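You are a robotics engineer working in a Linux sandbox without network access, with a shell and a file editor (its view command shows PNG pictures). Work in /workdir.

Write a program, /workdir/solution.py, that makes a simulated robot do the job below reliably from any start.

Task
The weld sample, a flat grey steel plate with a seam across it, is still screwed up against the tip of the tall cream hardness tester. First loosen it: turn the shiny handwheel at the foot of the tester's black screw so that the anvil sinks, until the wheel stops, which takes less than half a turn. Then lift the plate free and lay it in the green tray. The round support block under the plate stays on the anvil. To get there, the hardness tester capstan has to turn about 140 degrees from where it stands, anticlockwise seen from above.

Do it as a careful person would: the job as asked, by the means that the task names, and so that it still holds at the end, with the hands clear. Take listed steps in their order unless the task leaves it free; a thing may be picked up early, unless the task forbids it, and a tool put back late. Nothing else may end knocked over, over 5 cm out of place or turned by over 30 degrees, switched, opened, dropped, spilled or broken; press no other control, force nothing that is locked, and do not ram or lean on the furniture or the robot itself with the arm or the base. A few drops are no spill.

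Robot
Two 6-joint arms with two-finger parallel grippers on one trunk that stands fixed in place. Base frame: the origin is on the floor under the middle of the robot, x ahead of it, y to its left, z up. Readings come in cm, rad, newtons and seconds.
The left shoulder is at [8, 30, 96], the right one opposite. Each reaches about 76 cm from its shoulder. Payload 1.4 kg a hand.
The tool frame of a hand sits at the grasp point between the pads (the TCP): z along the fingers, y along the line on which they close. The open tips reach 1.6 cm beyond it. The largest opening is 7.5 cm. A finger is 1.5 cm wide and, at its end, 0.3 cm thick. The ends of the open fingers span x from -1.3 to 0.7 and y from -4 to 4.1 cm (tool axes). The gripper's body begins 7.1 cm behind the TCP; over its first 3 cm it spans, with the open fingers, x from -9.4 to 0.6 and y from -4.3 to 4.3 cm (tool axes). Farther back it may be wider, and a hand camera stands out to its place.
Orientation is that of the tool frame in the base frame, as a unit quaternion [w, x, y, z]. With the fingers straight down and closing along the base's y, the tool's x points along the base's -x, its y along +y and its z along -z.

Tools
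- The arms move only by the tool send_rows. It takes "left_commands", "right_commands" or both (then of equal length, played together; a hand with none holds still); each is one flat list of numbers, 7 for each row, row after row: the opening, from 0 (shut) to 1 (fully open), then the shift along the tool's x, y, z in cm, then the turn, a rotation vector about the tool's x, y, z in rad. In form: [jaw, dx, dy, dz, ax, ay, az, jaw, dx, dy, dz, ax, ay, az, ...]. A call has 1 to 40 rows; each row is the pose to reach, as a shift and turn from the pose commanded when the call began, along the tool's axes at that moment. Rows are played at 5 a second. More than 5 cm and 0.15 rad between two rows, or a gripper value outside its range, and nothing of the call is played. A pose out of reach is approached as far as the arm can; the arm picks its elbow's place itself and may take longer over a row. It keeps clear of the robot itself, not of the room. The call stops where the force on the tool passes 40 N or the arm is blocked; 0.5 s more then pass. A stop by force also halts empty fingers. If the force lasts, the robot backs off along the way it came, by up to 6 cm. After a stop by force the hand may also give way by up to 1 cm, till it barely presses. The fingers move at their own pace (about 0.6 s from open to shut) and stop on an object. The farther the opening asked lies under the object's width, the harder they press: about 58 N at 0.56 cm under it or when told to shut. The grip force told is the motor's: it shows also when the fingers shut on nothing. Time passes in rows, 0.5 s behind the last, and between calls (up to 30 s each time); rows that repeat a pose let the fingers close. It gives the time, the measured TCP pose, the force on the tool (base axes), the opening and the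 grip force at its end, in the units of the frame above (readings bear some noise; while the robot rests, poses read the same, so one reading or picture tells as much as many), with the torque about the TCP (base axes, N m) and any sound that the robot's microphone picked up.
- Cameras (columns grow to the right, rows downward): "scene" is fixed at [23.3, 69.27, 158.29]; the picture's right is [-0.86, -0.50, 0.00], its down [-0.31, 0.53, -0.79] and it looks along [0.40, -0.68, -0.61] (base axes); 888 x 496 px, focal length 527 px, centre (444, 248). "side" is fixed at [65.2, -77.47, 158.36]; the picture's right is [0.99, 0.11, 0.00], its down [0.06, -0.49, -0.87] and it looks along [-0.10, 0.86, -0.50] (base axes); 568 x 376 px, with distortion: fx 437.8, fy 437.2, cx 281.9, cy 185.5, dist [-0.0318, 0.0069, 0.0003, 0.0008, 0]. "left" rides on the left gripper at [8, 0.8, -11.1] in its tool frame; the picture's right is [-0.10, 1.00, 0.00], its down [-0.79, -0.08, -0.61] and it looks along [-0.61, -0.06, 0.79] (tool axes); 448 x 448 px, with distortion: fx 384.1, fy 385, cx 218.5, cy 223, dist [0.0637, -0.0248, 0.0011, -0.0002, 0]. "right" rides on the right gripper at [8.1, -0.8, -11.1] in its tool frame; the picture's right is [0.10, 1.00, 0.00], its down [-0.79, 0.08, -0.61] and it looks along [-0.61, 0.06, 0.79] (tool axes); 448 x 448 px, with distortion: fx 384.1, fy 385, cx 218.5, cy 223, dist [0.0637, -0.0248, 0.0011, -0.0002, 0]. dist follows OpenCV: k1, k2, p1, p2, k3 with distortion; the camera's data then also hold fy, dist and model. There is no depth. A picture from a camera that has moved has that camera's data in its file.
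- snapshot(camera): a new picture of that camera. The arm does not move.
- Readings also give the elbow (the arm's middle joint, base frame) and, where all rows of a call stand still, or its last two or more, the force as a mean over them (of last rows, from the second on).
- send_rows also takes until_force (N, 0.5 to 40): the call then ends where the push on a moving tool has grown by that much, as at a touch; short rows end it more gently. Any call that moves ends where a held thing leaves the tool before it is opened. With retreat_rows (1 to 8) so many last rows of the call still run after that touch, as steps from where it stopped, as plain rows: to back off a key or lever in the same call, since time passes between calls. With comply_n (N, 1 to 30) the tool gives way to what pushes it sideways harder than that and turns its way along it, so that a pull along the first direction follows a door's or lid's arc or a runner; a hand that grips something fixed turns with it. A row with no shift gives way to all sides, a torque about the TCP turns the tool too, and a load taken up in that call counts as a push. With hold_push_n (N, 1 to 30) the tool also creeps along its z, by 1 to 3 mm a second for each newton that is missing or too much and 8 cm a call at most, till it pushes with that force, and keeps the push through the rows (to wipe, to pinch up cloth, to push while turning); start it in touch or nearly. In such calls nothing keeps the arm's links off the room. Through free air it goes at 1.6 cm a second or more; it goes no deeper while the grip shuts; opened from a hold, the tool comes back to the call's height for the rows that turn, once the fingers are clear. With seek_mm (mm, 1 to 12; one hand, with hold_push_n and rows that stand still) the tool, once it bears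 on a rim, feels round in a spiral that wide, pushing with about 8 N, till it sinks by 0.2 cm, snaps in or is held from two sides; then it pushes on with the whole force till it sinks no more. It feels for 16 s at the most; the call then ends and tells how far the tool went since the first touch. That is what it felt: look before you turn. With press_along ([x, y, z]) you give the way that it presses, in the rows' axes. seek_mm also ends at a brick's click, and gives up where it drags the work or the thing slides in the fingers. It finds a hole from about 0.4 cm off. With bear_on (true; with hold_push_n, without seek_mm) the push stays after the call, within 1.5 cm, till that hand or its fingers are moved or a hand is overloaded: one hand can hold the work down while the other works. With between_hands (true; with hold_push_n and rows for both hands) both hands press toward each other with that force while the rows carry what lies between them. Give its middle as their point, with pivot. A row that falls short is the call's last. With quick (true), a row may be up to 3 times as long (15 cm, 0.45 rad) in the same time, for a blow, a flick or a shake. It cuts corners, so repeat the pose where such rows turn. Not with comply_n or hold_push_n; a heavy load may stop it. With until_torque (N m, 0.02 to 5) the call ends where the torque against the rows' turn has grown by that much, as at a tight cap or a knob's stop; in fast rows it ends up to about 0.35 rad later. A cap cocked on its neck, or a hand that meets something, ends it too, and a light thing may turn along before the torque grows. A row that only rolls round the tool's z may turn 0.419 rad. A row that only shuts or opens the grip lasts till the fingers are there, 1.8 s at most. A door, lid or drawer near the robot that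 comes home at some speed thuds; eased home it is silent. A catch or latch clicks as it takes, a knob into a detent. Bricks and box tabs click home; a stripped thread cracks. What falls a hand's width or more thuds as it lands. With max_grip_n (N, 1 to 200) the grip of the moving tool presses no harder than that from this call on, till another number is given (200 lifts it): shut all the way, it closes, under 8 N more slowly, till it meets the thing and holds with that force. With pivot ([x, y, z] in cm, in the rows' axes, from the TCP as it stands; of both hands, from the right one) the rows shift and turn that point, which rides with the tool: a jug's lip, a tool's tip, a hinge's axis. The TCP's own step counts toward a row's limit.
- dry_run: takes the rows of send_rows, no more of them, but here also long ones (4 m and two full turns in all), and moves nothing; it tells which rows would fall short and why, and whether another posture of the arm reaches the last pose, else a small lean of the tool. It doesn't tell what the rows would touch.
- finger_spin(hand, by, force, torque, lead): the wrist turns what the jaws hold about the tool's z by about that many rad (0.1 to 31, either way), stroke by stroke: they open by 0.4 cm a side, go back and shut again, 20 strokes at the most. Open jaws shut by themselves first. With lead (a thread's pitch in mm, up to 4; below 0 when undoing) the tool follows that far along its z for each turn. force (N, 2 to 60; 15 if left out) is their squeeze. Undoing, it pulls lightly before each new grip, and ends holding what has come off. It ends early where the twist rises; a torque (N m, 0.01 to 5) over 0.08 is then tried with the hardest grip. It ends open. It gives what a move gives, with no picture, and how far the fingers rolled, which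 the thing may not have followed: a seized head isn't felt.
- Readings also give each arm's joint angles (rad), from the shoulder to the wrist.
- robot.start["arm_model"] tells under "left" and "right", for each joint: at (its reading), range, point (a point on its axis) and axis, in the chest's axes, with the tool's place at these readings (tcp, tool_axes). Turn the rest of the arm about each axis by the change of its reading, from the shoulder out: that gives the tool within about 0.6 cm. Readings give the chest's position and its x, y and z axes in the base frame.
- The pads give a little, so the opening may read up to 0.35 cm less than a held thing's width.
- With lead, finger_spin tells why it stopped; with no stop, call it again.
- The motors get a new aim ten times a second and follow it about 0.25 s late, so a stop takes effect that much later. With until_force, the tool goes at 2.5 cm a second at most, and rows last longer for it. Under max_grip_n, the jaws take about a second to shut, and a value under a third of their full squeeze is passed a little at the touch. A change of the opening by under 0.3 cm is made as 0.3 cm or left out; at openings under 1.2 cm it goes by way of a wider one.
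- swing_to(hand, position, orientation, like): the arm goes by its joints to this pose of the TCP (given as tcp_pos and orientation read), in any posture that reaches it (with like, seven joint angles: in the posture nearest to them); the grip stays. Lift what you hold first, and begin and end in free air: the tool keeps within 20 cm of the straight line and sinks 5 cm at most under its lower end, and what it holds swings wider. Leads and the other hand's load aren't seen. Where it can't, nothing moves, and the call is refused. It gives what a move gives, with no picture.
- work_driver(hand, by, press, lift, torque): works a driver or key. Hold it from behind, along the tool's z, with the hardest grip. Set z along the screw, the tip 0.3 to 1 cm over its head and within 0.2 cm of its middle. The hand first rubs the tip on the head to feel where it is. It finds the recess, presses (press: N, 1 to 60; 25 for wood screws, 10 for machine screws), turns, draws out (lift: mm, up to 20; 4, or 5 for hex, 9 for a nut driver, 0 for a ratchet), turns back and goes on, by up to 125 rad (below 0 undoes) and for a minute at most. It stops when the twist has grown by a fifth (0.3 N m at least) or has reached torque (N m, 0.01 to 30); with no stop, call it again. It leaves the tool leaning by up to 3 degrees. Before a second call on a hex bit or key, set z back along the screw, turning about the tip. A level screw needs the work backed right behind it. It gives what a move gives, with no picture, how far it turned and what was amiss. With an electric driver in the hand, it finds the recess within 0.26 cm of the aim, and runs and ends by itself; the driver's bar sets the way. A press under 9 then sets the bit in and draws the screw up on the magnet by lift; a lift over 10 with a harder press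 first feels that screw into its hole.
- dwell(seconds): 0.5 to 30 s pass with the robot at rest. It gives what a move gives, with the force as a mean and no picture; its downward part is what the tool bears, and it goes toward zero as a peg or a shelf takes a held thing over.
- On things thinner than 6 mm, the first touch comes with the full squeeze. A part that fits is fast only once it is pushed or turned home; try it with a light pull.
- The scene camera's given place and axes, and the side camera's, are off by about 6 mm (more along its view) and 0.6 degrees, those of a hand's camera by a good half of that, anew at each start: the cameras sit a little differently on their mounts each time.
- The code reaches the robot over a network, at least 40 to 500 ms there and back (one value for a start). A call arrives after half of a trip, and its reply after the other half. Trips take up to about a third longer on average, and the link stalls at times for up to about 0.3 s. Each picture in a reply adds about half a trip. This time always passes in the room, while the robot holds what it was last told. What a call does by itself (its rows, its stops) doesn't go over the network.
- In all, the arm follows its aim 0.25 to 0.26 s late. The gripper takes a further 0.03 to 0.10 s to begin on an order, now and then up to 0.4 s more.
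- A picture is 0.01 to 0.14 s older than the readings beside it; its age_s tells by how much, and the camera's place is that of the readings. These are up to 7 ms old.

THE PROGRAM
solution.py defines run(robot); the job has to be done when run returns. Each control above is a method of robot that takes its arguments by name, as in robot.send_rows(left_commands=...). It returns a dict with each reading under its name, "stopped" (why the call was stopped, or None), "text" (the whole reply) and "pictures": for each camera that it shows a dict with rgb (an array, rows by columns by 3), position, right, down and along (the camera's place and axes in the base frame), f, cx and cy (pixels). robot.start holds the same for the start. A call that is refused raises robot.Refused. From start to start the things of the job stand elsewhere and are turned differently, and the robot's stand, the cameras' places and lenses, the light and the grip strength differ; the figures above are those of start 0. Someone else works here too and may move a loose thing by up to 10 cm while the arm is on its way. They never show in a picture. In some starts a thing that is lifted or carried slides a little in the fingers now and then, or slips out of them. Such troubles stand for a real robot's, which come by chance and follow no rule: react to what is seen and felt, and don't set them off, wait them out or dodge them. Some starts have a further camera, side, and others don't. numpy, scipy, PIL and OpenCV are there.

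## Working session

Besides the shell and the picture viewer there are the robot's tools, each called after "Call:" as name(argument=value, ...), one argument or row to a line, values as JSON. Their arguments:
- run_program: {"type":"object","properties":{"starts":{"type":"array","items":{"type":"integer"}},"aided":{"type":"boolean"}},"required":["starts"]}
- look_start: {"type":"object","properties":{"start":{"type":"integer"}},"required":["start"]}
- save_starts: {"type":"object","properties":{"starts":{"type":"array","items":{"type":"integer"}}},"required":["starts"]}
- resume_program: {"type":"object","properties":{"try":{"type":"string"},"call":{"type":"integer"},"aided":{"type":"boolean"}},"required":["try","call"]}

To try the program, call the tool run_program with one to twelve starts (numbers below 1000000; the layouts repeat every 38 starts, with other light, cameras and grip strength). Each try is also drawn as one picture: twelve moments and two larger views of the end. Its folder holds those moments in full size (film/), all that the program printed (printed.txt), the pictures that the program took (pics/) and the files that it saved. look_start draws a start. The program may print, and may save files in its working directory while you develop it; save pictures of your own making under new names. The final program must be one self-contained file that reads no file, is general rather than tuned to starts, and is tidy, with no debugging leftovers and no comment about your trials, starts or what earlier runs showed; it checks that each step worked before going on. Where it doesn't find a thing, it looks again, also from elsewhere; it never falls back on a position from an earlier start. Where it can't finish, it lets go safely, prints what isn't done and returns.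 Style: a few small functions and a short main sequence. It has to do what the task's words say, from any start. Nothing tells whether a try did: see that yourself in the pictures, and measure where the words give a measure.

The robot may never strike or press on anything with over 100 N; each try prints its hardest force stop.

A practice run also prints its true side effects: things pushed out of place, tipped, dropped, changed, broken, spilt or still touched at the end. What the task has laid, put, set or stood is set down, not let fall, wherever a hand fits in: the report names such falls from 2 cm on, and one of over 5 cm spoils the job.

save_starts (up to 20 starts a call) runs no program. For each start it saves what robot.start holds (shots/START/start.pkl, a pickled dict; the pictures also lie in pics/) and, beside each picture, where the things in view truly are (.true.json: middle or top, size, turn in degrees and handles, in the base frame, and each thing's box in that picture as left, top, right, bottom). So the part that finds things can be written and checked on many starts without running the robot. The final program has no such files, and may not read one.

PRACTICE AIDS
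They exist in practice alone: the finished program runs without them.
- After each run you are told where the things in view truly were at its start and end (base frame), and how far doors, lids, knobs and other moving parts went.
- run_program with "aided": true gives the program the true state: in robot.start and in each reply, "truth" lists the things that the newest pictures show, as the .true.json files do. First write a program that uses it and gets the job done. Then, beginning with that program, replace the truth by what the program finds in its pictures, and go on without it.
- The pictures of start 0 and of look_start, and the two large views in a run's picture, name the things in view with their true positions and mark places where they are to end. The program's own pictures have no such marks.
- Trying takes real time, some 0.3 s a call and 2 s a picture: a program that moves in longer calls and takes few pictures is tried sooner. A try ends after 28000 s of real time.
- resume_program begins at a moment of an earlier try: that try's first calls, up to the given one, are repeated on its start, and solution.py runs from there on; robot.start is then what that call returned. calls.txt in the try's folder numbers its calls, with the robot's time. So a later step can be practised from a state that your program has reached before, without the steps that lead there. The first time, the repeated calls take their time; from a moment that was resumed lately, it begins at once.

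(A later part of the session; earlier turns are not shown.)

```bash
cd /workdir && cat c_arm.py d_find.py
```

```text
# ---------------------------------------------------------------- arms

class Arm:
    """One arm. `read` is the tool's pose as the motors tell it, `T` as it truly is, `aim` as last commanded."""

    JOINTS = [0, 1, 3, 4, 5, 6]
    STIFFNESS = np.array([80, 80, 80, 10, 10, 10])                      # N m / rad
    FRICTION = np.array([0.007, 0.012, 0.012, 0.008, 0.008, 0.008])     # rad by which a joint trails
    WRIST = shift(-4.4, 0, -24)                                         # most of the play lies here

    def __init__(self, robot, side):
        self.robot, self.side, start = robot, side, robot.start
        model = start['arm_model'][side]
        self.zero, self.limits, self.points, axes = (np.array(model[k])[self.JOINTS] for k in ('at', 'range', 'point', 'axis'))
        self.axes = axes / norm(axes, axis=1, keepdims=True)
        self.chest = pose(start['chest position'], np.array(start['chest axes']).T)
        self.tcp = pose(model['tcp'], Rotation.from_matrix(np.array(model['tool_axes']).T).as_matrix())
        self.shoulder = at(self.chest, self.points[1])
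        self.take(start)
        self.aim = self.home = self.read
        self.mount = inv(self.read) @ camera_pose(start['pictures'][side])
        self.opening, self.error, self.aim_known = FULL_OPENING, np.zeros(6), True

    def take(self, reply):
        orientation = Rotation.from_quat(np.roll(reply[self.side + '_orientation'], -1))
        self.read = pose(reply[self.side + '_tcp_pos'], orientation.as_matrix())
        self.width = reply[self.side + '_width']
        self.joints = np.array(reply[self.side + '_joint angles'])[self.JOINTS]

    @property
    def T(self):
        return moved(self.read @ self.WRIST, self.error) @ inv(self.WRIST)

    def forward(self, joints):
        """Tool pose and Jacobian."""
        T, axes, points = self.chest, [], []
        for axis, point, turn in zip(self.axes, self.points, joints - self.zero):
            axes.append(T[:3, :3] @ axis)
            points.append(at(T, point))
            T = T @ turned_about(point, rotation(axis * turn))
        T = T @ self.tcp
        return T, np.c_[np.cross(axes, T[:3, 3] - points), axes].T

    def inverse(self, T, joints):
        """Joint angles for a pose as read, and how far they miss it."""
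        weights = np.array([1, 1, 1, 20, 20, 20])
        for _ in range(30):
            reached, J = self.forward(joints)
            miss, J = gap(reached, T) * weights, J * weights[:, None]
            if norm(miss) < 0.02:
                break
            step = np.linalg.solve(J.T @ J + np.eye(6), J.T @ miss)
            joints = np.clip(joints + step * min(1, 0.5 / np.abs(step).max()), *self.limits.T)
        return joints, norm(miss)

    def as_read(self, T):
        return moved(T @ self.WRIST, -self.error) @ inv(self.WRIST)

    def sag(self, joints, load):
        """By how much the joints give way to a load (N) in the hand."""
        return self.forward(joints)[1][2] * load / 100 / self.STIFFNESS

    def margin(self, T, load=0.0):
        """How far the joints stay from their limits and the elbow from its full stretch (rad); below 0 is out of reach."""
        joints, miss = self.inverse(self.as_read(T), self.zero)
        joints = joints + self.sag(joints, load)
        return min(joints[2] - 0.65, *(joints - self.limits[:, 0]), *(self.limits[:, 1] - joints)) - miss

    def first_easy(self, poses, load=0.0, enough=0.07):
        """The first of the poses that is reached with ease, else the easiest."""
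        margins = []
        for T in poses:
            margins.append(self.margin(T, load))
            if margins[-1] > enough:
                break
        return poses[np.argmax(margins)]

    def eased(self, T):
        """T with the fingers leaned away from the shoulder as far as it takes to reach it with ease."""
        axis = np.cross(T[:3, 3] - self.shoulder, [0, 0, 1])
        return self.first_easy([moved(T, np.r_[0, 0, 0, axis / norm(axis) * lean]) for lean in np.arange(0, 0.6, 0.05)])

    def play(self, aims, **options):
        """Send poses as rows. Returns why the call was stopped, if it was; the robot then aims at about where it stood."""
        rows = [[self.opening / FULL_OPENING, *gap(np.eye(4), inv(self.aim) @ aim)] for aim in aims]
        reply = self.robot.send_rows(**{self.side + '_commands': np.ravel(rows).tolist()}, **options)
        self.take(reply)
        self.aim = aims[-1]
        if reply['stopped']:
            sunk = self.sag(self.joints, PLATE_WEIGHT * (self.holds_plate() and self.T[2, 3] > BENCH + 4))
            self.aim = moved(self.read, gap(self.forward(self.joints)[0], self.forward(self.joints + sunk)[0]))
            self.aim_known = False
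        return reply['stopped']

    def follow(self, poses, load=0.0, trim=0.0, **options):
        """Go through true poses, leading the joints by their friction and by their sag under a load (N).

        Tells whether the move ran to its end.
        """
        joints, lead, aims = self.inverse(self.read, self.joints)[0], 0, [self.aim]
        for T, weight in zip(poses, np.broadcast_to(load, len(poses))):
            last, joints = joints, self.inverse(self.as_read(T), joints)[0]
            lead = np.clip(lead + 2 * (joints - last), -self.FRICTION, self.FRICTION)
            led = np.clip(joints + lead + self.sag(joints, weight) + trim, *self.limits.T)
            aims += line(aims[-1], self.forward(led)[0], 4.8, 0.145)
        for first in range(1, len(aims), 40):
            if self.play(aims[first:first + 40], **options):
                return False
        if not (self.aim_known or np.any(load)):
            self.aim, self.aim_known = moved(self.aim, gap(self.forward(joints)[0], self.read)), True
        return True

    def go(self, *targets, step=2.5, **options):
        corners = [self.T, *targets]
        return self.follow([T for A, B in zip(corners, targets) for T in line(A, B, step)], **options)

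    def leave(self, *targets):
        """Back out from between things, and more slowly if that is stopped."""
        if not any(self.go(*targets, step=step) for step in (1, 0.5, 0.3)):
            raise Unfinished(f'the {self.side} hand is caught')

    def settle(self, *targets, step=2.5, tolerance=0.25):
        """Go to the targets one by one, and take out after each what the joints' friction leaves."""
        trim = 0
        for k, T in enumerate(targets + targets[-1:] * 3):
            if k >= len(targets) and norm(gap(self.T, T)[:3]) < tolerance:
                break
            self.go(T, step=step, trim=trim)
            trim = trim + 0.4 * (self.inverse(self.as_read(T), self.joints)[0] - self.inverse(self.read, self.joints)[0])

    def park(self):
        self.error = np.zeros(6)
        self.go(self.eased(shift(-6, np.copysign(6, self.shoulder[1]), 14) @ self.home))

    def grip(self, opening, **options):
        self.opening = opening
        self.play([self.aim], **options)

    def holds_plate(self):
        return self.opening == 0 and abs(self.width - PLATE_WIDTH) < 0.5

    def view(self):
        """Picture of the hand's camera with the fingers left out."""
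        view = View(self.robot.snapshot(camera=self.side)['pictures'][self.side], on_hand=True)
        self.read = view.T @ inv(self.mount)
        view.T = self.T @ self.mount
        finger = np.array([(0.5, 0, 1.7), (0.5, 0.4, 1.7), (-0.9, 0, 1.7), (0.7, 2.2, -4), (0.7, 2.5, -6.5), (0.7, 0, -6.5),
                           (-9.4, 0, -6.5)]) + [0, self.width / 2, 0]
        for part in finger, finger * [1, -1, 1], Box((-9, -4.5, -8), (0.7, 4.5, -5.8)).corners:
            view.blank(at(self.T, part))
        return view

    def correct(self, seen, true):
        """A thing that lies at `true` was seen at `seen`: put the difference down to the arm."""
        self.error = gap(self.read @ self.WRIST, true @ inv(seen) @ self.T @ self.WRIST)


def nearest(arms, point):
    return min(arms, key=lambda arm: norm(arm.shoulder - point))


# ---------------------------------------------------------------- finding the things

def search(view, shape, guesses, reach=40):
    """Pose of a shape that stands upright at a known height near one of the guesses. Returns it and the matched share."""
    if view.on_hand:
        return fit(view, shape, guesses)
    maps, trials = view.edge_maps(reach), []
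    for T in guesses:
        middle = at(T, shape.middle)
        score, move = slide(maps, *shape.outline(view, T)[1:], reach)
        if score > 0:
            spot = view.project(middle)
            trials.append((score, pose(view.on_level(spot + move, middle[2]) - view.on_level(spot, middle[2])) @ T))
    trials = [T for _, T in sorted(trials, key=lambda trial: -trial[0])[:4]] or guesses[:1]
    T, _, share = max((refine(view, shape, T, T, [3, 3, 0.1, 0.005, 0.005, 0.1]) for T in trials), key=lambda r: r[1])
    return T, share


def upright(view, shape, T, z):
    """A fitted pose set upright at the height z, and the share of its outline that lies in the picture."""
    return flat(*at(T, shape.middle)[:2], z, heading(T[:, 0])), view.sees(shape.outline(view, T)[1]).mean()


def green(view):
    r, g, b = np.moveaxis(cv2.blur(view.rgb, (3, 3)).astype(float), -1, 0)
    return ((g > 1.25 * r + 6) & (g > 1.08 * b + 4)).astype(np.uint8) * view.free


def grey(view):
    """Pixels without colour that are darker than the bench around them, but not black."""
    rgb = cv2.blur(view.rgb, (3, 3)).astype(np.float32) + 5
    light = rgb.mean(-1)
    bench = cv2.morphologyEx(light, cv2.MORPH_CLOSE, np.ones((181, 181), np.uint8))
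    mask = (light < 0.8 * bench) & (light > 0.2 * bench) & (np.ptp(rgb, axis=-1) < 0.25 * light)
    return cv2.morphologyEx(mask.astype(np.uint8), cv2.MORPH_CLOSE, np.ones((5, 5), np.uint8)) * view.free


def spot_edge(tester, view):
    """The bench's edge is the line before the tester where light turns to dark. Returns (yaw, distance) and its strength."""
    depth, side = np.meshgrid(np.arange(14, 45, 0.2), np.arange(-60, 20.0), indexing='ij')
    light, trials = np.log(view.rgb.astype(np.float32).mean(-1) + 10), []
    for yaw in round(heading(tester[:, 0])) + np.arange(-25, 26):
        frame = flat(*tester[:2, 3], BENCH, yaw)
        front_face_seen = at(inv(frame), view.T[:3, 3])[0] < -depth
        pixels = view.project(at(frame, np.dstack([-depth, side, -2.5 * front_face_seen]))).astype(np.float32)
        strip = cv2.remap(light, pixels, None, cv2.INTER_LINEAR, borderMode=cv2.BORDER_REPLICATE)
        on_top = (strip[:-4] > np.median(strip[:40]) - 0.3) & view.sees(pixels[2:-2])
        drop = (np.tanh((strip[:-4] - strip[4:]) / 0.4) * on_top).mean(1)
        trials.append(((yaw, depth[drop.argmax() + 2, 0]), drop.max()))
    return max(trials, key=lambda trial: trial[1])


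def spot_tray(tester, view):
    """The tray is the largest green patch over the front of the bench. Returns its pose and the matched share."""
    patch = green(view) * view.silhouette(at(tester, Box((-36, -80, BENCH), (8, 40, BENCH + 6)).corners))
    count, labels, stats, centres = cv2.connectedComponentsWithStats(cv2.dilate(patch, np.ones((9, 9), np.uint8)))
    if count < 2:
        return None, 0
    largest = 1 + stats[1:, cv2.CC_STAT_AREA].argmax()
    x, y, _ = view.on_level(centres[largest], BENCH + 3)
    guesses = [flat(x, y, BENCH, yaw) for yaw in range(-90, 90, 10)]
    if view.on_hand:
        best, _ = max((match_tray(view, T) for T in guesses[::3]), key=lambda trial: trial[1])
        guesses = [best @ flat(0, 0, 0, yaw) for yaw in (0, -15, 15)]
    T, _ = search(view.only(labels == largest), TRAY, guesses)
    inside, patch = view.silhouette(at(T, TRAY.parts[0].corners)), patch * (labels == largest)
    T, shown = upright(view, TRAY, T, BENCH)
    return T, shown ** 2 * (inside * patch).sum() / (inside.sum() + 5 * (patch > inside).sum() + 1)


def match_tray(view, tray):
    """Move the tray over the bench till its silhouette covers the green pixels. Returns its pose and the overlap."""
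    patch = green(view)

    def overlap(T):
        inside = view.silhouette(at(T, TRAY.parts[0].all_edges[::3, :3])) & view.free
        return np.count_nonzero(inside & patch) / (np.count_nonzero(patch) + 0.4 * np.count_nonzero(inside > patch) + 500)

    for step in 3, 1.5, 0.7, 0.7, 0.3:
        moves = np.array(list(product(range(-3, 4), range(-3, 4), [0], (-3, 0, 3)))) * step
        tray = tray @ flat(*max(moves, key=lambda move: overlap(tray @ flat(*move)) - 0.002 * norm(move)))
    return tray, overlap(tray)


def peg_contrast(view, tester, angles):
    """For each angle of the wheel, how much darker the place of the black peg's end is than what lies beside and above it."""
    def covered(radius, bottom, top, axis=(0, 0)):
        return view.silhouette(at(tester, Cylinder(radius, bottom, top, axis).edges(np.array([99, 0, 0]))[:, :3])) > 0

    light, contrasts = np.log(view.rgb.astype(np.float32).mean(-1) + 10), np.zeros(len(angles))
    clear = (view.free > 0) & ~covered(1.95, 101, 112)
    for k, angle in enumerate(angles):
        axis = peg_at(angle)[:2]
        end = covered(0.6, 103.3, 105, axis)
        beside = covered(0.95, 103.3, 105, axis) & ~covered(0.7, 101, 106.5, axis)
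        above = covered(0.65, 105, 105.6, axis) & ~covered(0.7, 101, 105.15, axis)
        shades = [light[clear & region] for region in (end, beside, above)]
        if all(map(len, shades)):
            contrasts[k] = ((shades[1].mean() + shades[2].mean()) / 2 - shades[0].mean()) * len(shades[0]) / end.sum()
    return contrasts


def spot_tester(view):
    places = product(range(-60, 61, 20), (66, 76, 86), range(-30, 41, 10))
    T, share = search(view, tester_shape(), [flat(0, 0, 0, yaw) @ shift(x, y) for yaw, x, y in places])
    T, shown = upright(view, tester_shape(), T, 0)
    return T, share * shown


def best_oblong(view, patch, middle):
    """The place on the bench about the middle at which the patch, seen from above, is most like the plate."""
    grid, trials = np.dstack(np.meshgrid(*[np.arange(-65, 65, 0.5)] * 2, 0.8)), []
    for yaw in range(-90, 90, 10):
        points = at(flat(*middle[:2], BENCH, yaw), grid)
        from_top = cv2.remap(patch.astype(np.float32), view.project(points).astype(np.float32), None, cv2.INTER_LINEAR)
        score = cv2.blur(from_top, (22, 12)) - cv2.blur(from_top, (34, 24))
        trials.append((score.max(), yaw, *points.reshape(-1, 3)[score.argmax(), :2]))
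    _, yaw, x, y = max(trials)
    return flat(x, y, BENCH, yaw)


def fit_plate(view, guess, yaws=(0,), reach=80):
    """Pose of the plate within some cm of the guess, and how well it matches the picture's edges and a grey patch."""
    patch, trials = grey(view), []
    for x, y in product((0, 3, -3), repeat=2):
        T, share = fit(view, PLATE, [guess @ flat(x, y, 0, yaw) for yaw in yaws], reach)
        inside = view.silhouette(at(T, SLAB.corners)) & view.free
        spilt = np.count_nonzero(cv2.dilate(inside, np.ones((21, 21), np.uint8)) & patch > inside)
        trials.append((T, share * np.count_nonzero(inside & patch) / (np.count_nonzero(inside) + 0.4 * spilt + 1)))
        if trials[-1][1] > 0.72:
            break
    return max(trials, key=lambda trial: trial[1])


def spot_plate(tester, view):
    """The plate is the grey oblong on the front of the bench that fits best. Returns its pose and the matched share."""
    front = at(tester, Box((-34, -75, BENCH), (0, 40, BENCH + 1.6)).corners)
    untried, trials = grey(view) * view.silhouette(front), []
    for _ in range(3):
        guess = best_oblong(view, untried, front.mean(0))
        untried[view.silhouette(at(guess, SLAB.corners)) > 0] = 0
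        T, share = fit_plate(view, guess, (0, -12, 12), 50)
        T, shown = upright(view, PLATE, T, BENCH)
        trials.append((T, share * shown))
    return max(trials, key=lambda trial: trial[1])


def fixed_views(robot):
    for camera in 'scene', 'side':
        if camera in robot.start['pictures']:
            yield View(robot.snapshot(camera=camera)['pictures'][camera])


def hand_views(arm, poses):
    """Pictures from these poses; the hand is parked again before they are used."""
    views = []
    for T in poses:
        arm.go(arm.eased(T))
        views.append(arm.view())
    arm.park()
    return views


def views_around(arms):
    for arm in arms:
        yield from hand_views(arm, [flat(*arm.shoulder[:2], 0, yaw) @ tool((30, 0, 104), 0, 22) for yaw in (-35, 0, 35)])


def views_of_bench(arms, tester):
    """Pictures of the front of the bench, each stretch by the nearer hand; close to its shoulder it looks more steeply."""
    spots = at(tester, [(-22, y, BENCH) for y in range(-48, 13, 12)])
    for arm in arms[::-1]:
        rays = [spot - arm.shoulder for spot in spots if nearest(arms, spot) is arm]
        yield from hand_views(arm, [tool(arm.shoulder + ray, heading(ray), np.interp(norm(ray), (30, 45), (82, 60)))
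                                    @ shift(4, 0, -23) for ray in rays])[::-1]


def find(name, spot, enough, *views):
    """Look at one picture after another till the thing shows. Returns where it is."""
    for view in chain(*views):
        where, share = spot(view)
        if share > enough:
            return where
    raise Unfinished(f'the {name} was not found')
```

```bash
cd /workdir && cat e_steps.py
```

```text
# ---------------------------------------------------------------- the handwheel

def align(arm, shape, T, most=np.inf):
    """Correct the arm's error, by `most` cm at the most, on a thing that lies at T. Returns the picture if the thing shows."""
    view = arm.view()
    seen, share = fit(view, shape, [T])
    if share > 0.42 and norm(gap(arm.T, T @ inv(seen) @ arm.T)[:3]) < most:
        arm.correct(seen, T)
        view.T = arm.T @ arm.mount
        return view


def bearing(arm, tester):
    """The yaw, in the tester's frame, of a hand that points from its shoulder straight at the screw."""
    return heading(-at(inv(tester), arm.shoulder))


def read_wheel(arm, tester, sink, angles):
    """Which of the angles the wheel's peg stands at. It takes views from two sides, as the screw may hide it from one."""
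    contrasts = []
    for yaw in max(0, bearing(arm, tester)) + np.array([-5, -33, 12, -20]):
        arm.go(arm.first_easy([tester @ flat(0, 0, 0, yaw) @ tool((-24, 0, 113 - k), 0, 37 - 2.4 * k) for k in range(7)]))
        view = align(arm, tester_shape(sink), tester)
        if view:
            contrasts.append(peg_contrast(view, tester, angles))
            if len(contrasts) > 1 and sum(contrasts).max() > 0.7:
                return angles[sum(contrasts).argmax()]
    raise Unfinished('the handwheel and its peg were not found')


def sweep_peg(arm, tester, angle):
    """Wipe the peg across the front of the screw with the pad of the open left finger.

    The hand is rolled so that its camera clears the tester's foot.
    """
    def pad_at(side):
        return tester @ flat(0, 0, 0, -25) @ tool((-5.1, side, 103.2), 0, 0, -35) @ shift(-0.6, -FULL_OPENING / 2)

    first = pad_at(peg_at(angle + 25)[1] + 2.6)
    arm.go(shift(z=2) @ first @ shift(z=-9))
    align(arm, tester_shape(0, angle), tester)
    arm.settle(first, step=1.5, tolerance=0.5)
    arm.go(pad_at(-7.5), step=0.5)
    arm.leave(along(tester, y=1.5) @ arm.T, along(tester, y=1.5, z=2) @ arm.T @ shift(z=-8))


def pull_peg(arm, tester, angle):
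    """Draw the peg across the front of the screw, in a grip so light that it can turn between the pads."""
    def holding(angle, distance=0):
        return tester @ tool(peg_at(angle, 103.5), 22, 15) @ shift(z=-distance)

    arm.go(holding(angle, 10))
    align(arm, tester_shape(0, angle), tester)
    arm.grip(4)
    arm.settle(holding(angle, 4), holding(angle), step=1.5, tolerance=0.4)
    arm.grip(0, max_grip_n=1)
    arm.go(*[holding(a) for a in np.linspace(angle, 260, 14)], step=0.5)
    arm.grip(4, max_grip_n=200)
    arm.leave(along(tester, y=1) @ arm.T @ shift(z=-1), along(tester, y=1) @ arm.T @ shift(z=-10))
    arm.grip(FULL_OPENING)


def push_peg(arm, tester, angle, stop):
    """Push the peg on round with the notch between the fingertips. Tells whether the wheel's stop was felt.

    Close up the fingers hide much, so the second look only trims. The hand leaves upward, not to draw the wheel back.
    """
    straight = min(0, bearing(arm, tester))

    def behind(angle, distance):
        return tester @ tool(peg_at(angle, 103.6), straight + 0.2 * (angle - stop), 2, -35) @ shift(0.3, 0, -2.4 - distance)

    arm.go(shift(z=4) @ behind(angle, 9))
    sighted = align(arm, tester_shape(SINK, angle), tester)
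    arm.grip(1.5)
    arm.settle(behind(angle, 3.5), tolerance=0.4)
    align(arm, tester_shape(SINK, angle), tester, most=1 if sighted else 2.5)
    arm.settle(behind(angle, 2), tolerance=0.3)
    unhindered = (arm.go(*[behind(a, -1) for a in np.linspace(angle, stop - 15, 10)], step=0.7)
                  and arm.follow([behind(stop, -depth) for depth in np.arange(0, 2.5, 0.4)], until_force=20))
    arm.leave(shift(z=2) @ arm.T @ shift(z=-0.7), shift(z=3) @ arm.T @ shift(z=-10))
    arm.grip(FULL_OPENING)
    return not unhindered


def loosen(arm, tester):
    """Turn the wheel down till its stop is felt and seen, or till push after push leaves it at the stop's angle.

    A hand that comes from the right cannot get behind the peg at first, so it pulls where one from the left wipes.
    """
    bring_round, far_enough = (sweep_peg, 182) if bearing(arm, tester) < 10 else (pull_peg, 208)
    start = angle = read_wheel(arm, tester, 0, np.arange(100, 170))
    stop, pushes, felt = start + TURN, 0, False
    for _ in range(8):
        if angle > far_enough:
            felt = push_peg(arm, tester, min(angle, stop - 15), stop)
            pushes += 1
        else:
            bring_round(arm, tester, angle)
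        angle = read_wheel(arm, tester, SINK, np.arange(start - 5, stop + 7))
        if (felt or pushes > 3) and stop - angle <= 2 + 2 * pushes:
            return
    raise Unfinished(f'the handwheel turned only {angle - start} degrees')


# ---------------------------------------------------------------- the plate

Way = namedtuple('Way', 'cost arm pitch plate goal')


def from_above(pitch):
    """The hand in the frame of the plate that it takes from above."""
    return tool((0, 0, 0.9), 0, pitch) @ shift(0.3, 0, -1.5)


def strain(arm, T):
    """Cost of a pose: the degrees by which the hand has to lean, and much more where that does not help."""
    easy = arm.eased(T)
    return np.degrees(norm(gap(T, easy)[3:])) + 200 * max(0, -arm.margin(easy))


def plan_laying(arm, hand, goal):
    """Cost and turn of the easiest way to lay the plate down at the goal."""
    return min((strain(arm, goal @ flat(0, 0, 2, half + skew) @ hand) + 0.8 * abs(skew), half + skew)
               for half, skew in product((0, 180), (0, -7, 7, -14, 14)))


def picking_cost(arm, pitch, plate):
    """Cost of reaching the plate's middle, or else its near end."""
    return min(cost + 100 * max(0, 0.15 - arm.margin(plate @ shift(-back, 0, 2) @ from_above(pitch)))
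               for cost, back in ((0, 0), (30, 3)))


def plan(arms, places, goal):
    """The easiest way to the goal from any of these places of the plate, each with its own cost."""
    ways = [Way(np.inf, None, None, None, goal)]
    for arm, pitch in product(arms, (60, 55, 50, 45)):
        laying = plan_laying(arm, from_above(pitch), goal)[0] + 0.3 * (60 - pitch)
        if laying < 60:
            ways += [Way(cost + picking_cost(arm, pitch, plate) + laying, arm, pitch, plate, goal) for cost, plate in places]
    return min(ways, key=lambda way: way.cost)


def level_at(arm, place):
    """The hand with the plate at a place on the bench, its fingers as level as the laden wrist allows."""
    return arm.first_easy([place @ tool((-0.8, 0, 0.4), 0, pitch) for pitch in range(-4, 30, 3)], PLATE_WEIGHT)


def resting_place(arms, tester, edge, tray):
    """A free place on the bench between tester and tray, so near the edge that the camera under level fingers hangs clear."""
    sides, places = at(inv(tester) @ tray, TRAY.parts[0].corners)[:, 1], []
    for y, yaw in product(range(-34, 13, 2), (0, 15)):
        place, room = tester @ flat(5.2 - edge, y, BENCH, yaw), y - sides.max()
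        if room > 10:
            hand = level_at(arms[0], place)
            if arms[0].margin(hand, PLATE_WEIGHT) > 0:
                places.append((-25 * hand[2, 2] + 0.4 * max(0, 18 - room) - 0.05 * y + 0.1 * yaw, place))
    way = plan(arms, places, tray)
    if way.cost > 100:
        raise Unfinished('no hand can bring the plate to the tray')
    return way.plate


def ease(A, B, rows):
    return [moved(A, gap(A, B) * (1 - np.cos(np.pi * k / rows)) / 2) for k in range(1, rows + 1)]


def in_line(tester, grasp, x):
    """The hand at x on its level way in to the grasp."""
    return pose(at(tester, [x, 0, grasp[2, 3]]), grasp[:3, :3])


def face_plate(arm, tester):
    """Bring the open hand before the plate on the anvil, looking twice on the way. Returns the grasp, or None if nothing showed.

    The grasp lies as near the plate's middle as the arm reaches; fingers that point upward reach farther.
    """
    grasps = [tester @ tool((x, 0, 119.2), 0, pitch) @ shift(z=-1.5) for x, pitch in zip(
        (-1.5, -2, -2.5, -3, -3, -3.5, -3.5, -4, -4.5), (-12, -12, -12, -12, -17, -17, -22, -22, -22))]
    grasp, views = grasps[0], []
    for x in -16, -12.5:
        arm.settle(in_line(tester, grasp, x), tolerance=0.5)
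        views.append(align(arm, tester_shape(SINK), tester))
        grasp = arm.first_easy(grasps, enough=0.04)
    return grasp if any(views) else None


def grip_on_anvil(arm, tester):
    """Take the plate by its long sides, by short steps, as there is little room. Returns how far its middle lies ahead."""
    for least_width in 5.8, 5.8, 5.5:
        grasp = face_plate(arm, tester)
        if grasp is None:
            continue
        arm.settle(*[in_line(tester, grasp, x) for x in (-12, -11.5, -11, -10.5, -10, -9.3, -8.5, -7.5, -6.3)], grasp, step=1)
        if norm(gap(arm.T, grasp)[:3]) < 1:
            arm.grip(0)
            if arm.holds_plate() and arm.width > least_width:
                return -2.2 - at(inv(tester), arm.T[:3, 3])[0]
            arm.grip(FULL_OPENING)
        arm.leave(in_line(tester, grasp, -16))
    raise Unfinished('the plate could not be gripped')


def take_out(arm, tester, place):
    """Draw the plate out and set it down on the bench, in one move, as the wrist cannot bear it at rest.

    A hand that stays high stands on a plate that hangs down, or on its camera: it tries again from farther in, then out.
    Returns where the plate lies, or None if it slipped out on the way.
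    """
    reach = grip_on_anvil(arm, tester)
    way = [arm.T] * 2 + ease(arm.T, along(tester, -15, 0, 0.3) @ arm.T, 11)
    for inward, outward in (0, 0), (4, 0), (0, 2):
        down = level_at(arm, along(tester, -outward) @ place)
        above = along(tester, inward, 0, 12) @ down
        way += ease(way[-1], above, 13) + ease(above, down, 10) + [down] * 4
        arm.follow(way, [3.5, 7] + [8.5] * (len(way) - 6) + [6, 3, 0, 0])
        if not arm.holds_plate() or arm.T[2, 3] < BENCH + 5:
            break
        way = [arm.T] * 2
    plate = flat(*arm.T[:2, 3], BENCH, heading(arm.T[:, 1]) - 90) @ shift(reach) if arm.holds_plate() else None
    arm.grip(FULL_OPENING)
    rise = max(0, BENCH + 15 - arm.T[2, 3])
    arm.leave(along(tester, -2, 0, rise / 3) @ arm.T, along(tester, -7, 0, rise) @ arm.T)
    arm.park()
    return plate


def pick(arm, pitch, plate):
    """Grip the plate on the bench, looking on the way whether it still lies there. Returns the hand in its frame, or None."""
    hands = [from_above(p) for p in range(pitch, 44, -5)] + [shift(-back) @ from_above(45) for back in (1, 2)]
    grasp = plate @ hands[0]
    arm.go(arm.eased(shift(z=4) @ grasp @ shift(z=-14)))
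    for back in 9, 3, 3, 3:
        arm.settle(arm.eased(grasp @ shift(z=-back)), tolerance=0.5)
        seen, share = fit_plate(arm.view(), plate)
        if share < 0.47:
            return None
        if norm(gap(seen, plate) * [1, 1, 0, 0, 0, 30]) > 5:
            plate = flat(*seen[:2, 3], BENCH, heading(seen[:, 0]))
        arm.correct(seen, plate)
        grasp = arm.first_easy([plate @ hand for hand in hands], enough=-0.05)
        if norm(gap(arm.T, grasp @ shift(z=-3))[:3]) < 1:
            break
    arm.settle(grasp @ shift(z=-3), tolerance=0.15)
    arm.go(grasp, shift(z=-1.6) @ grasp, step=0.6)
    arm.grip(0)
    if arm.holds_plate():
        return shift(np.clip(at(inv(plate), arm.T[:3, 3])[0] - at(inv(plate), grasp[:3, 3])[0], -1.5, 1.5)) @ inv(plate) @ grasp


def sight_tray(arm, hand, tray, look_again):
    """Look past the held plate at the tray, which may have been moved. Returns its pose and whether the hand is set on it."""
    view = arm.view()
    shown = cv2.erode(green(view), np.ones((7, 7), np.uint8))
    view.blank(at(arm.T @ inv(hand), Box((-6.5, -3.2, -1), (6, 3.2, 2)).corners), 10)
    view.free |= shown
    seen, overlap = match_tray(view, tray)
    if overlap < 0.7:
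        seen, share = look_again()
        return (seen, norm(gap(seen, tray)[:3]) < 1.5) if share > 0.35 else (tray, False)
    arm.correct(refine(view, TRAY, seen, pose(seen[:3, 3], tray[:3, :3]), [2, 2, 1, 0.05, 0.05, 0.05])[0], tray)
    return tray, norm(gap(seen, tray)[:3]) < 2.5


def carry(arm, T):
    """The way of the laden hand up to the height that clears the tray's rim and over to T."""
    rise = BENCH + 12 - arm.T[2, 3]
    way = [arm.T] + (ease(arm.T, arm.eased(shift(z=rise) @ arm.T), 9) if rise > 2 else [])
    return way + ease(way[-1], arm.eased(T), int(norm(gap(way[-1], T)[:3]) / 1.8) + 3)


def lower(arm, down):
    """Bring the plate over its place and down till it rests, in one move. Tells whether it came all the way down."""
    way = carry(arm, shift(z=8.5) @ down)
    way += way[-1:] + line(way[-1], shift(z=-0.7) @ arm.eased(down), 0.7)
    arm.follow(way + way[-1:] * 3, [PLATE_WEIGHT] * len(way) + [5, 2, 0])
    return arm.holds_plate() and arm.T[2, 3] < down[2, 3] + 2.5


def bring_to_tray(arm, hand, tray, look_again):
    """Lift the gripped plate and lower it into the tray. Returns the tray's pose if the plate rests there."""
    for _ in range(5):
        cost, turn = plan_laying(arm, hand, tray)
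        if cost < 60 and arm.holds_plate():
            way = carry(arm, tray @ flat(0, 0, 0, turn) @ tool((-8.5, 0, 12.2), 0, 45))
            arm.follow(way, [5] + [PLATE_WEIGHT] * (len(way) - 1))
        if cost < 60 and arm.holds_plate():
            tray, sighted = sight_tray(arm, hand, tray, look_again)
            if sighted and lower(arm, tray @ flat(0, 0, 0.4, plan_laying(arm, hand, tray)[1]) @ hand):
                return tray


def slide_up(arm):
    """Draw the fingers 1 cm up the resting plate, with a grip too light to lift it."""
    arm.grip(0, max_grip_n=1)
    clear = shift(z=1) @ arm.T
    for pull in range(1, 9):
        if arm.holds_plate() and arm.T[2, 3] < clear[2, 3] - 0.15:
            arm.follow([clear], pull)


def let_go(arm):
    """The fingers fill the tray's width: they slide up till they have room to open a little, and open fully above it."""
    for _ in range(3):
        if arm.width < 6.27:
            slide_up(arm)
            arm.grip(6.35, max_grip_n=200)
    arm.go(arm.eased(shift(z=max(0, BENCH + 12 - arm.T[2, 3])) @ arm.T), step=1)
    arm.grip(FULL_OPENING)


def lies_in_tray(arm, tray):
    facing = flat(*tray[:3, 3], heading(tray[:3, 3] - arm.shoulder))
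    arm.go(arm.first_easy([facing @ tool((-back, 0, 15), 0, 68) for back in range(9, 20, 2)]))
    view = arm.view()
    tray, overlap = match_tray(view, tray)
    middle = view.silhouette(at(tray, Box((-3, -0.5, 1.9), (3, 0.5, 2)).corners)) & view.free
    return overlap > 0.5 and 2 * np.count_nonzero(middle & green(view)) < np.count_nonzero(middle)


def lay_in_tray(way, look_again):
    """Move the plate from the bench into the tray, or else put it back. Tells whether it is seen to lie in the tray."""
    _, arm, pitch, plate, tray = way
    hand, laid = pick(arm, pitch, plate), None
    try:
        laid = None if hand is None else bring_to_tray(arm, hand, tray, look_again)
    finally:
        if laid is None and arm.holds_plate():
            lower(arm, plate @ hand)
        let_go(arm)
    return hand is not None and lies_in_tray(arm, tray if laid is None else laid)


def hand_on(way):
    """Move the plate to a place on the bench from which the other hand can take it."""
    _, arm, pitch, plate, place = way
    hand = pick(arm, pitch, plate)
    if hand is not None:
        lower(arm, place @ flat(0, 0, 0, plan_laying(arm, hand, place)[1]) @ hand)
    let_go(arm)


def next_way(arms, tester, edge, plate, tray):
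    """The way from the plate straight to the tray or, where that is much harder, to a place between the two hands."""
    either_end = [(0, plate), (0, plate @ flat(0, 0, 0, 180))]
    way = plan(arms, either_end, tray)
    if way.cost > 30:
        detour = plan(arms, either_end, resting_place(arms, tester, edge, tray))
        if detour.cost + 25 < way.cost and norm(gap(plate, detour.goal)[:3]) > 4:
            way = detour
    if way.cost > 200:
        raise Unfinished('the plate lies out of reach')
    return way


def move_plate(robot, arms, tester, edge):
    """Take the plate out and lay it in the tray. Whenever it is lost or has been moved, look for it anew."""
    def find_tray():
        return find('tray', partial(spot_tray, tester), 0.45, fixed_views(robot), views_of_bench(arms, tester))

    def glance_at_tray():
        return max((spot_tray(tester, view) for view in fixed_views(robot)), key=lambda trial: trial[1])

    plate = take_out(arms[0], tester, resting_place(arms, tester, edge, find_tray()))
    for _ in range(10):
        if plate is None:
            plate = find('plate', partial(spot_plate, tester), 0.48, views_of_bench(arms, tester), fixed_views(robot))
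        tray = find_tray()
        way = next_way(arms, tester, edge, plate, tray)
        if way.goal is not tray:
            hand_on(way)
        elif lay_in_tray(way, glance_at_tray):
            return
        way.arm.park()
        plate = None
    raise Unfinished('the plate was lost again and again')


def find_tester(robot, arms):
    """The tester's pose, squared to the bench, and how far before it the bench's edge runs."""
    tester = find('tester', spot_tester, 0.4, fixed_views(robot), views_around(arms))
    yaw, edge = find('edge of the bench', partial(spot_edge, tester), 0.25, fixed_views(robot), views_of_bench(arms, tester))
    return flat(*tester[:2, 3], 0, yaw), edge


def run(robot):
    arms = [Arm(robot, 'left'), Arm(robot, 'right')]
    to_do = 'turning the handwheel to its stop, and laying the plate in the tray'
    try:
        tester, edge = find_tester(robot, arms)
        arms.sort(key=lambda arm: norm(arm.shoulder - tester[:3, 3]))
        for arm in arms:
            arm.park()
        loosen(arms[0], tester)
        to_do = 'laying the plate in the tray'
        move_plate(robot, arms, tester, edge)
    except (Unfinished, robot.Refused) as trouble:
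        print(f'Not done: {to_do} ({trouble})')
    for arm in arms:
        arm.park()
```

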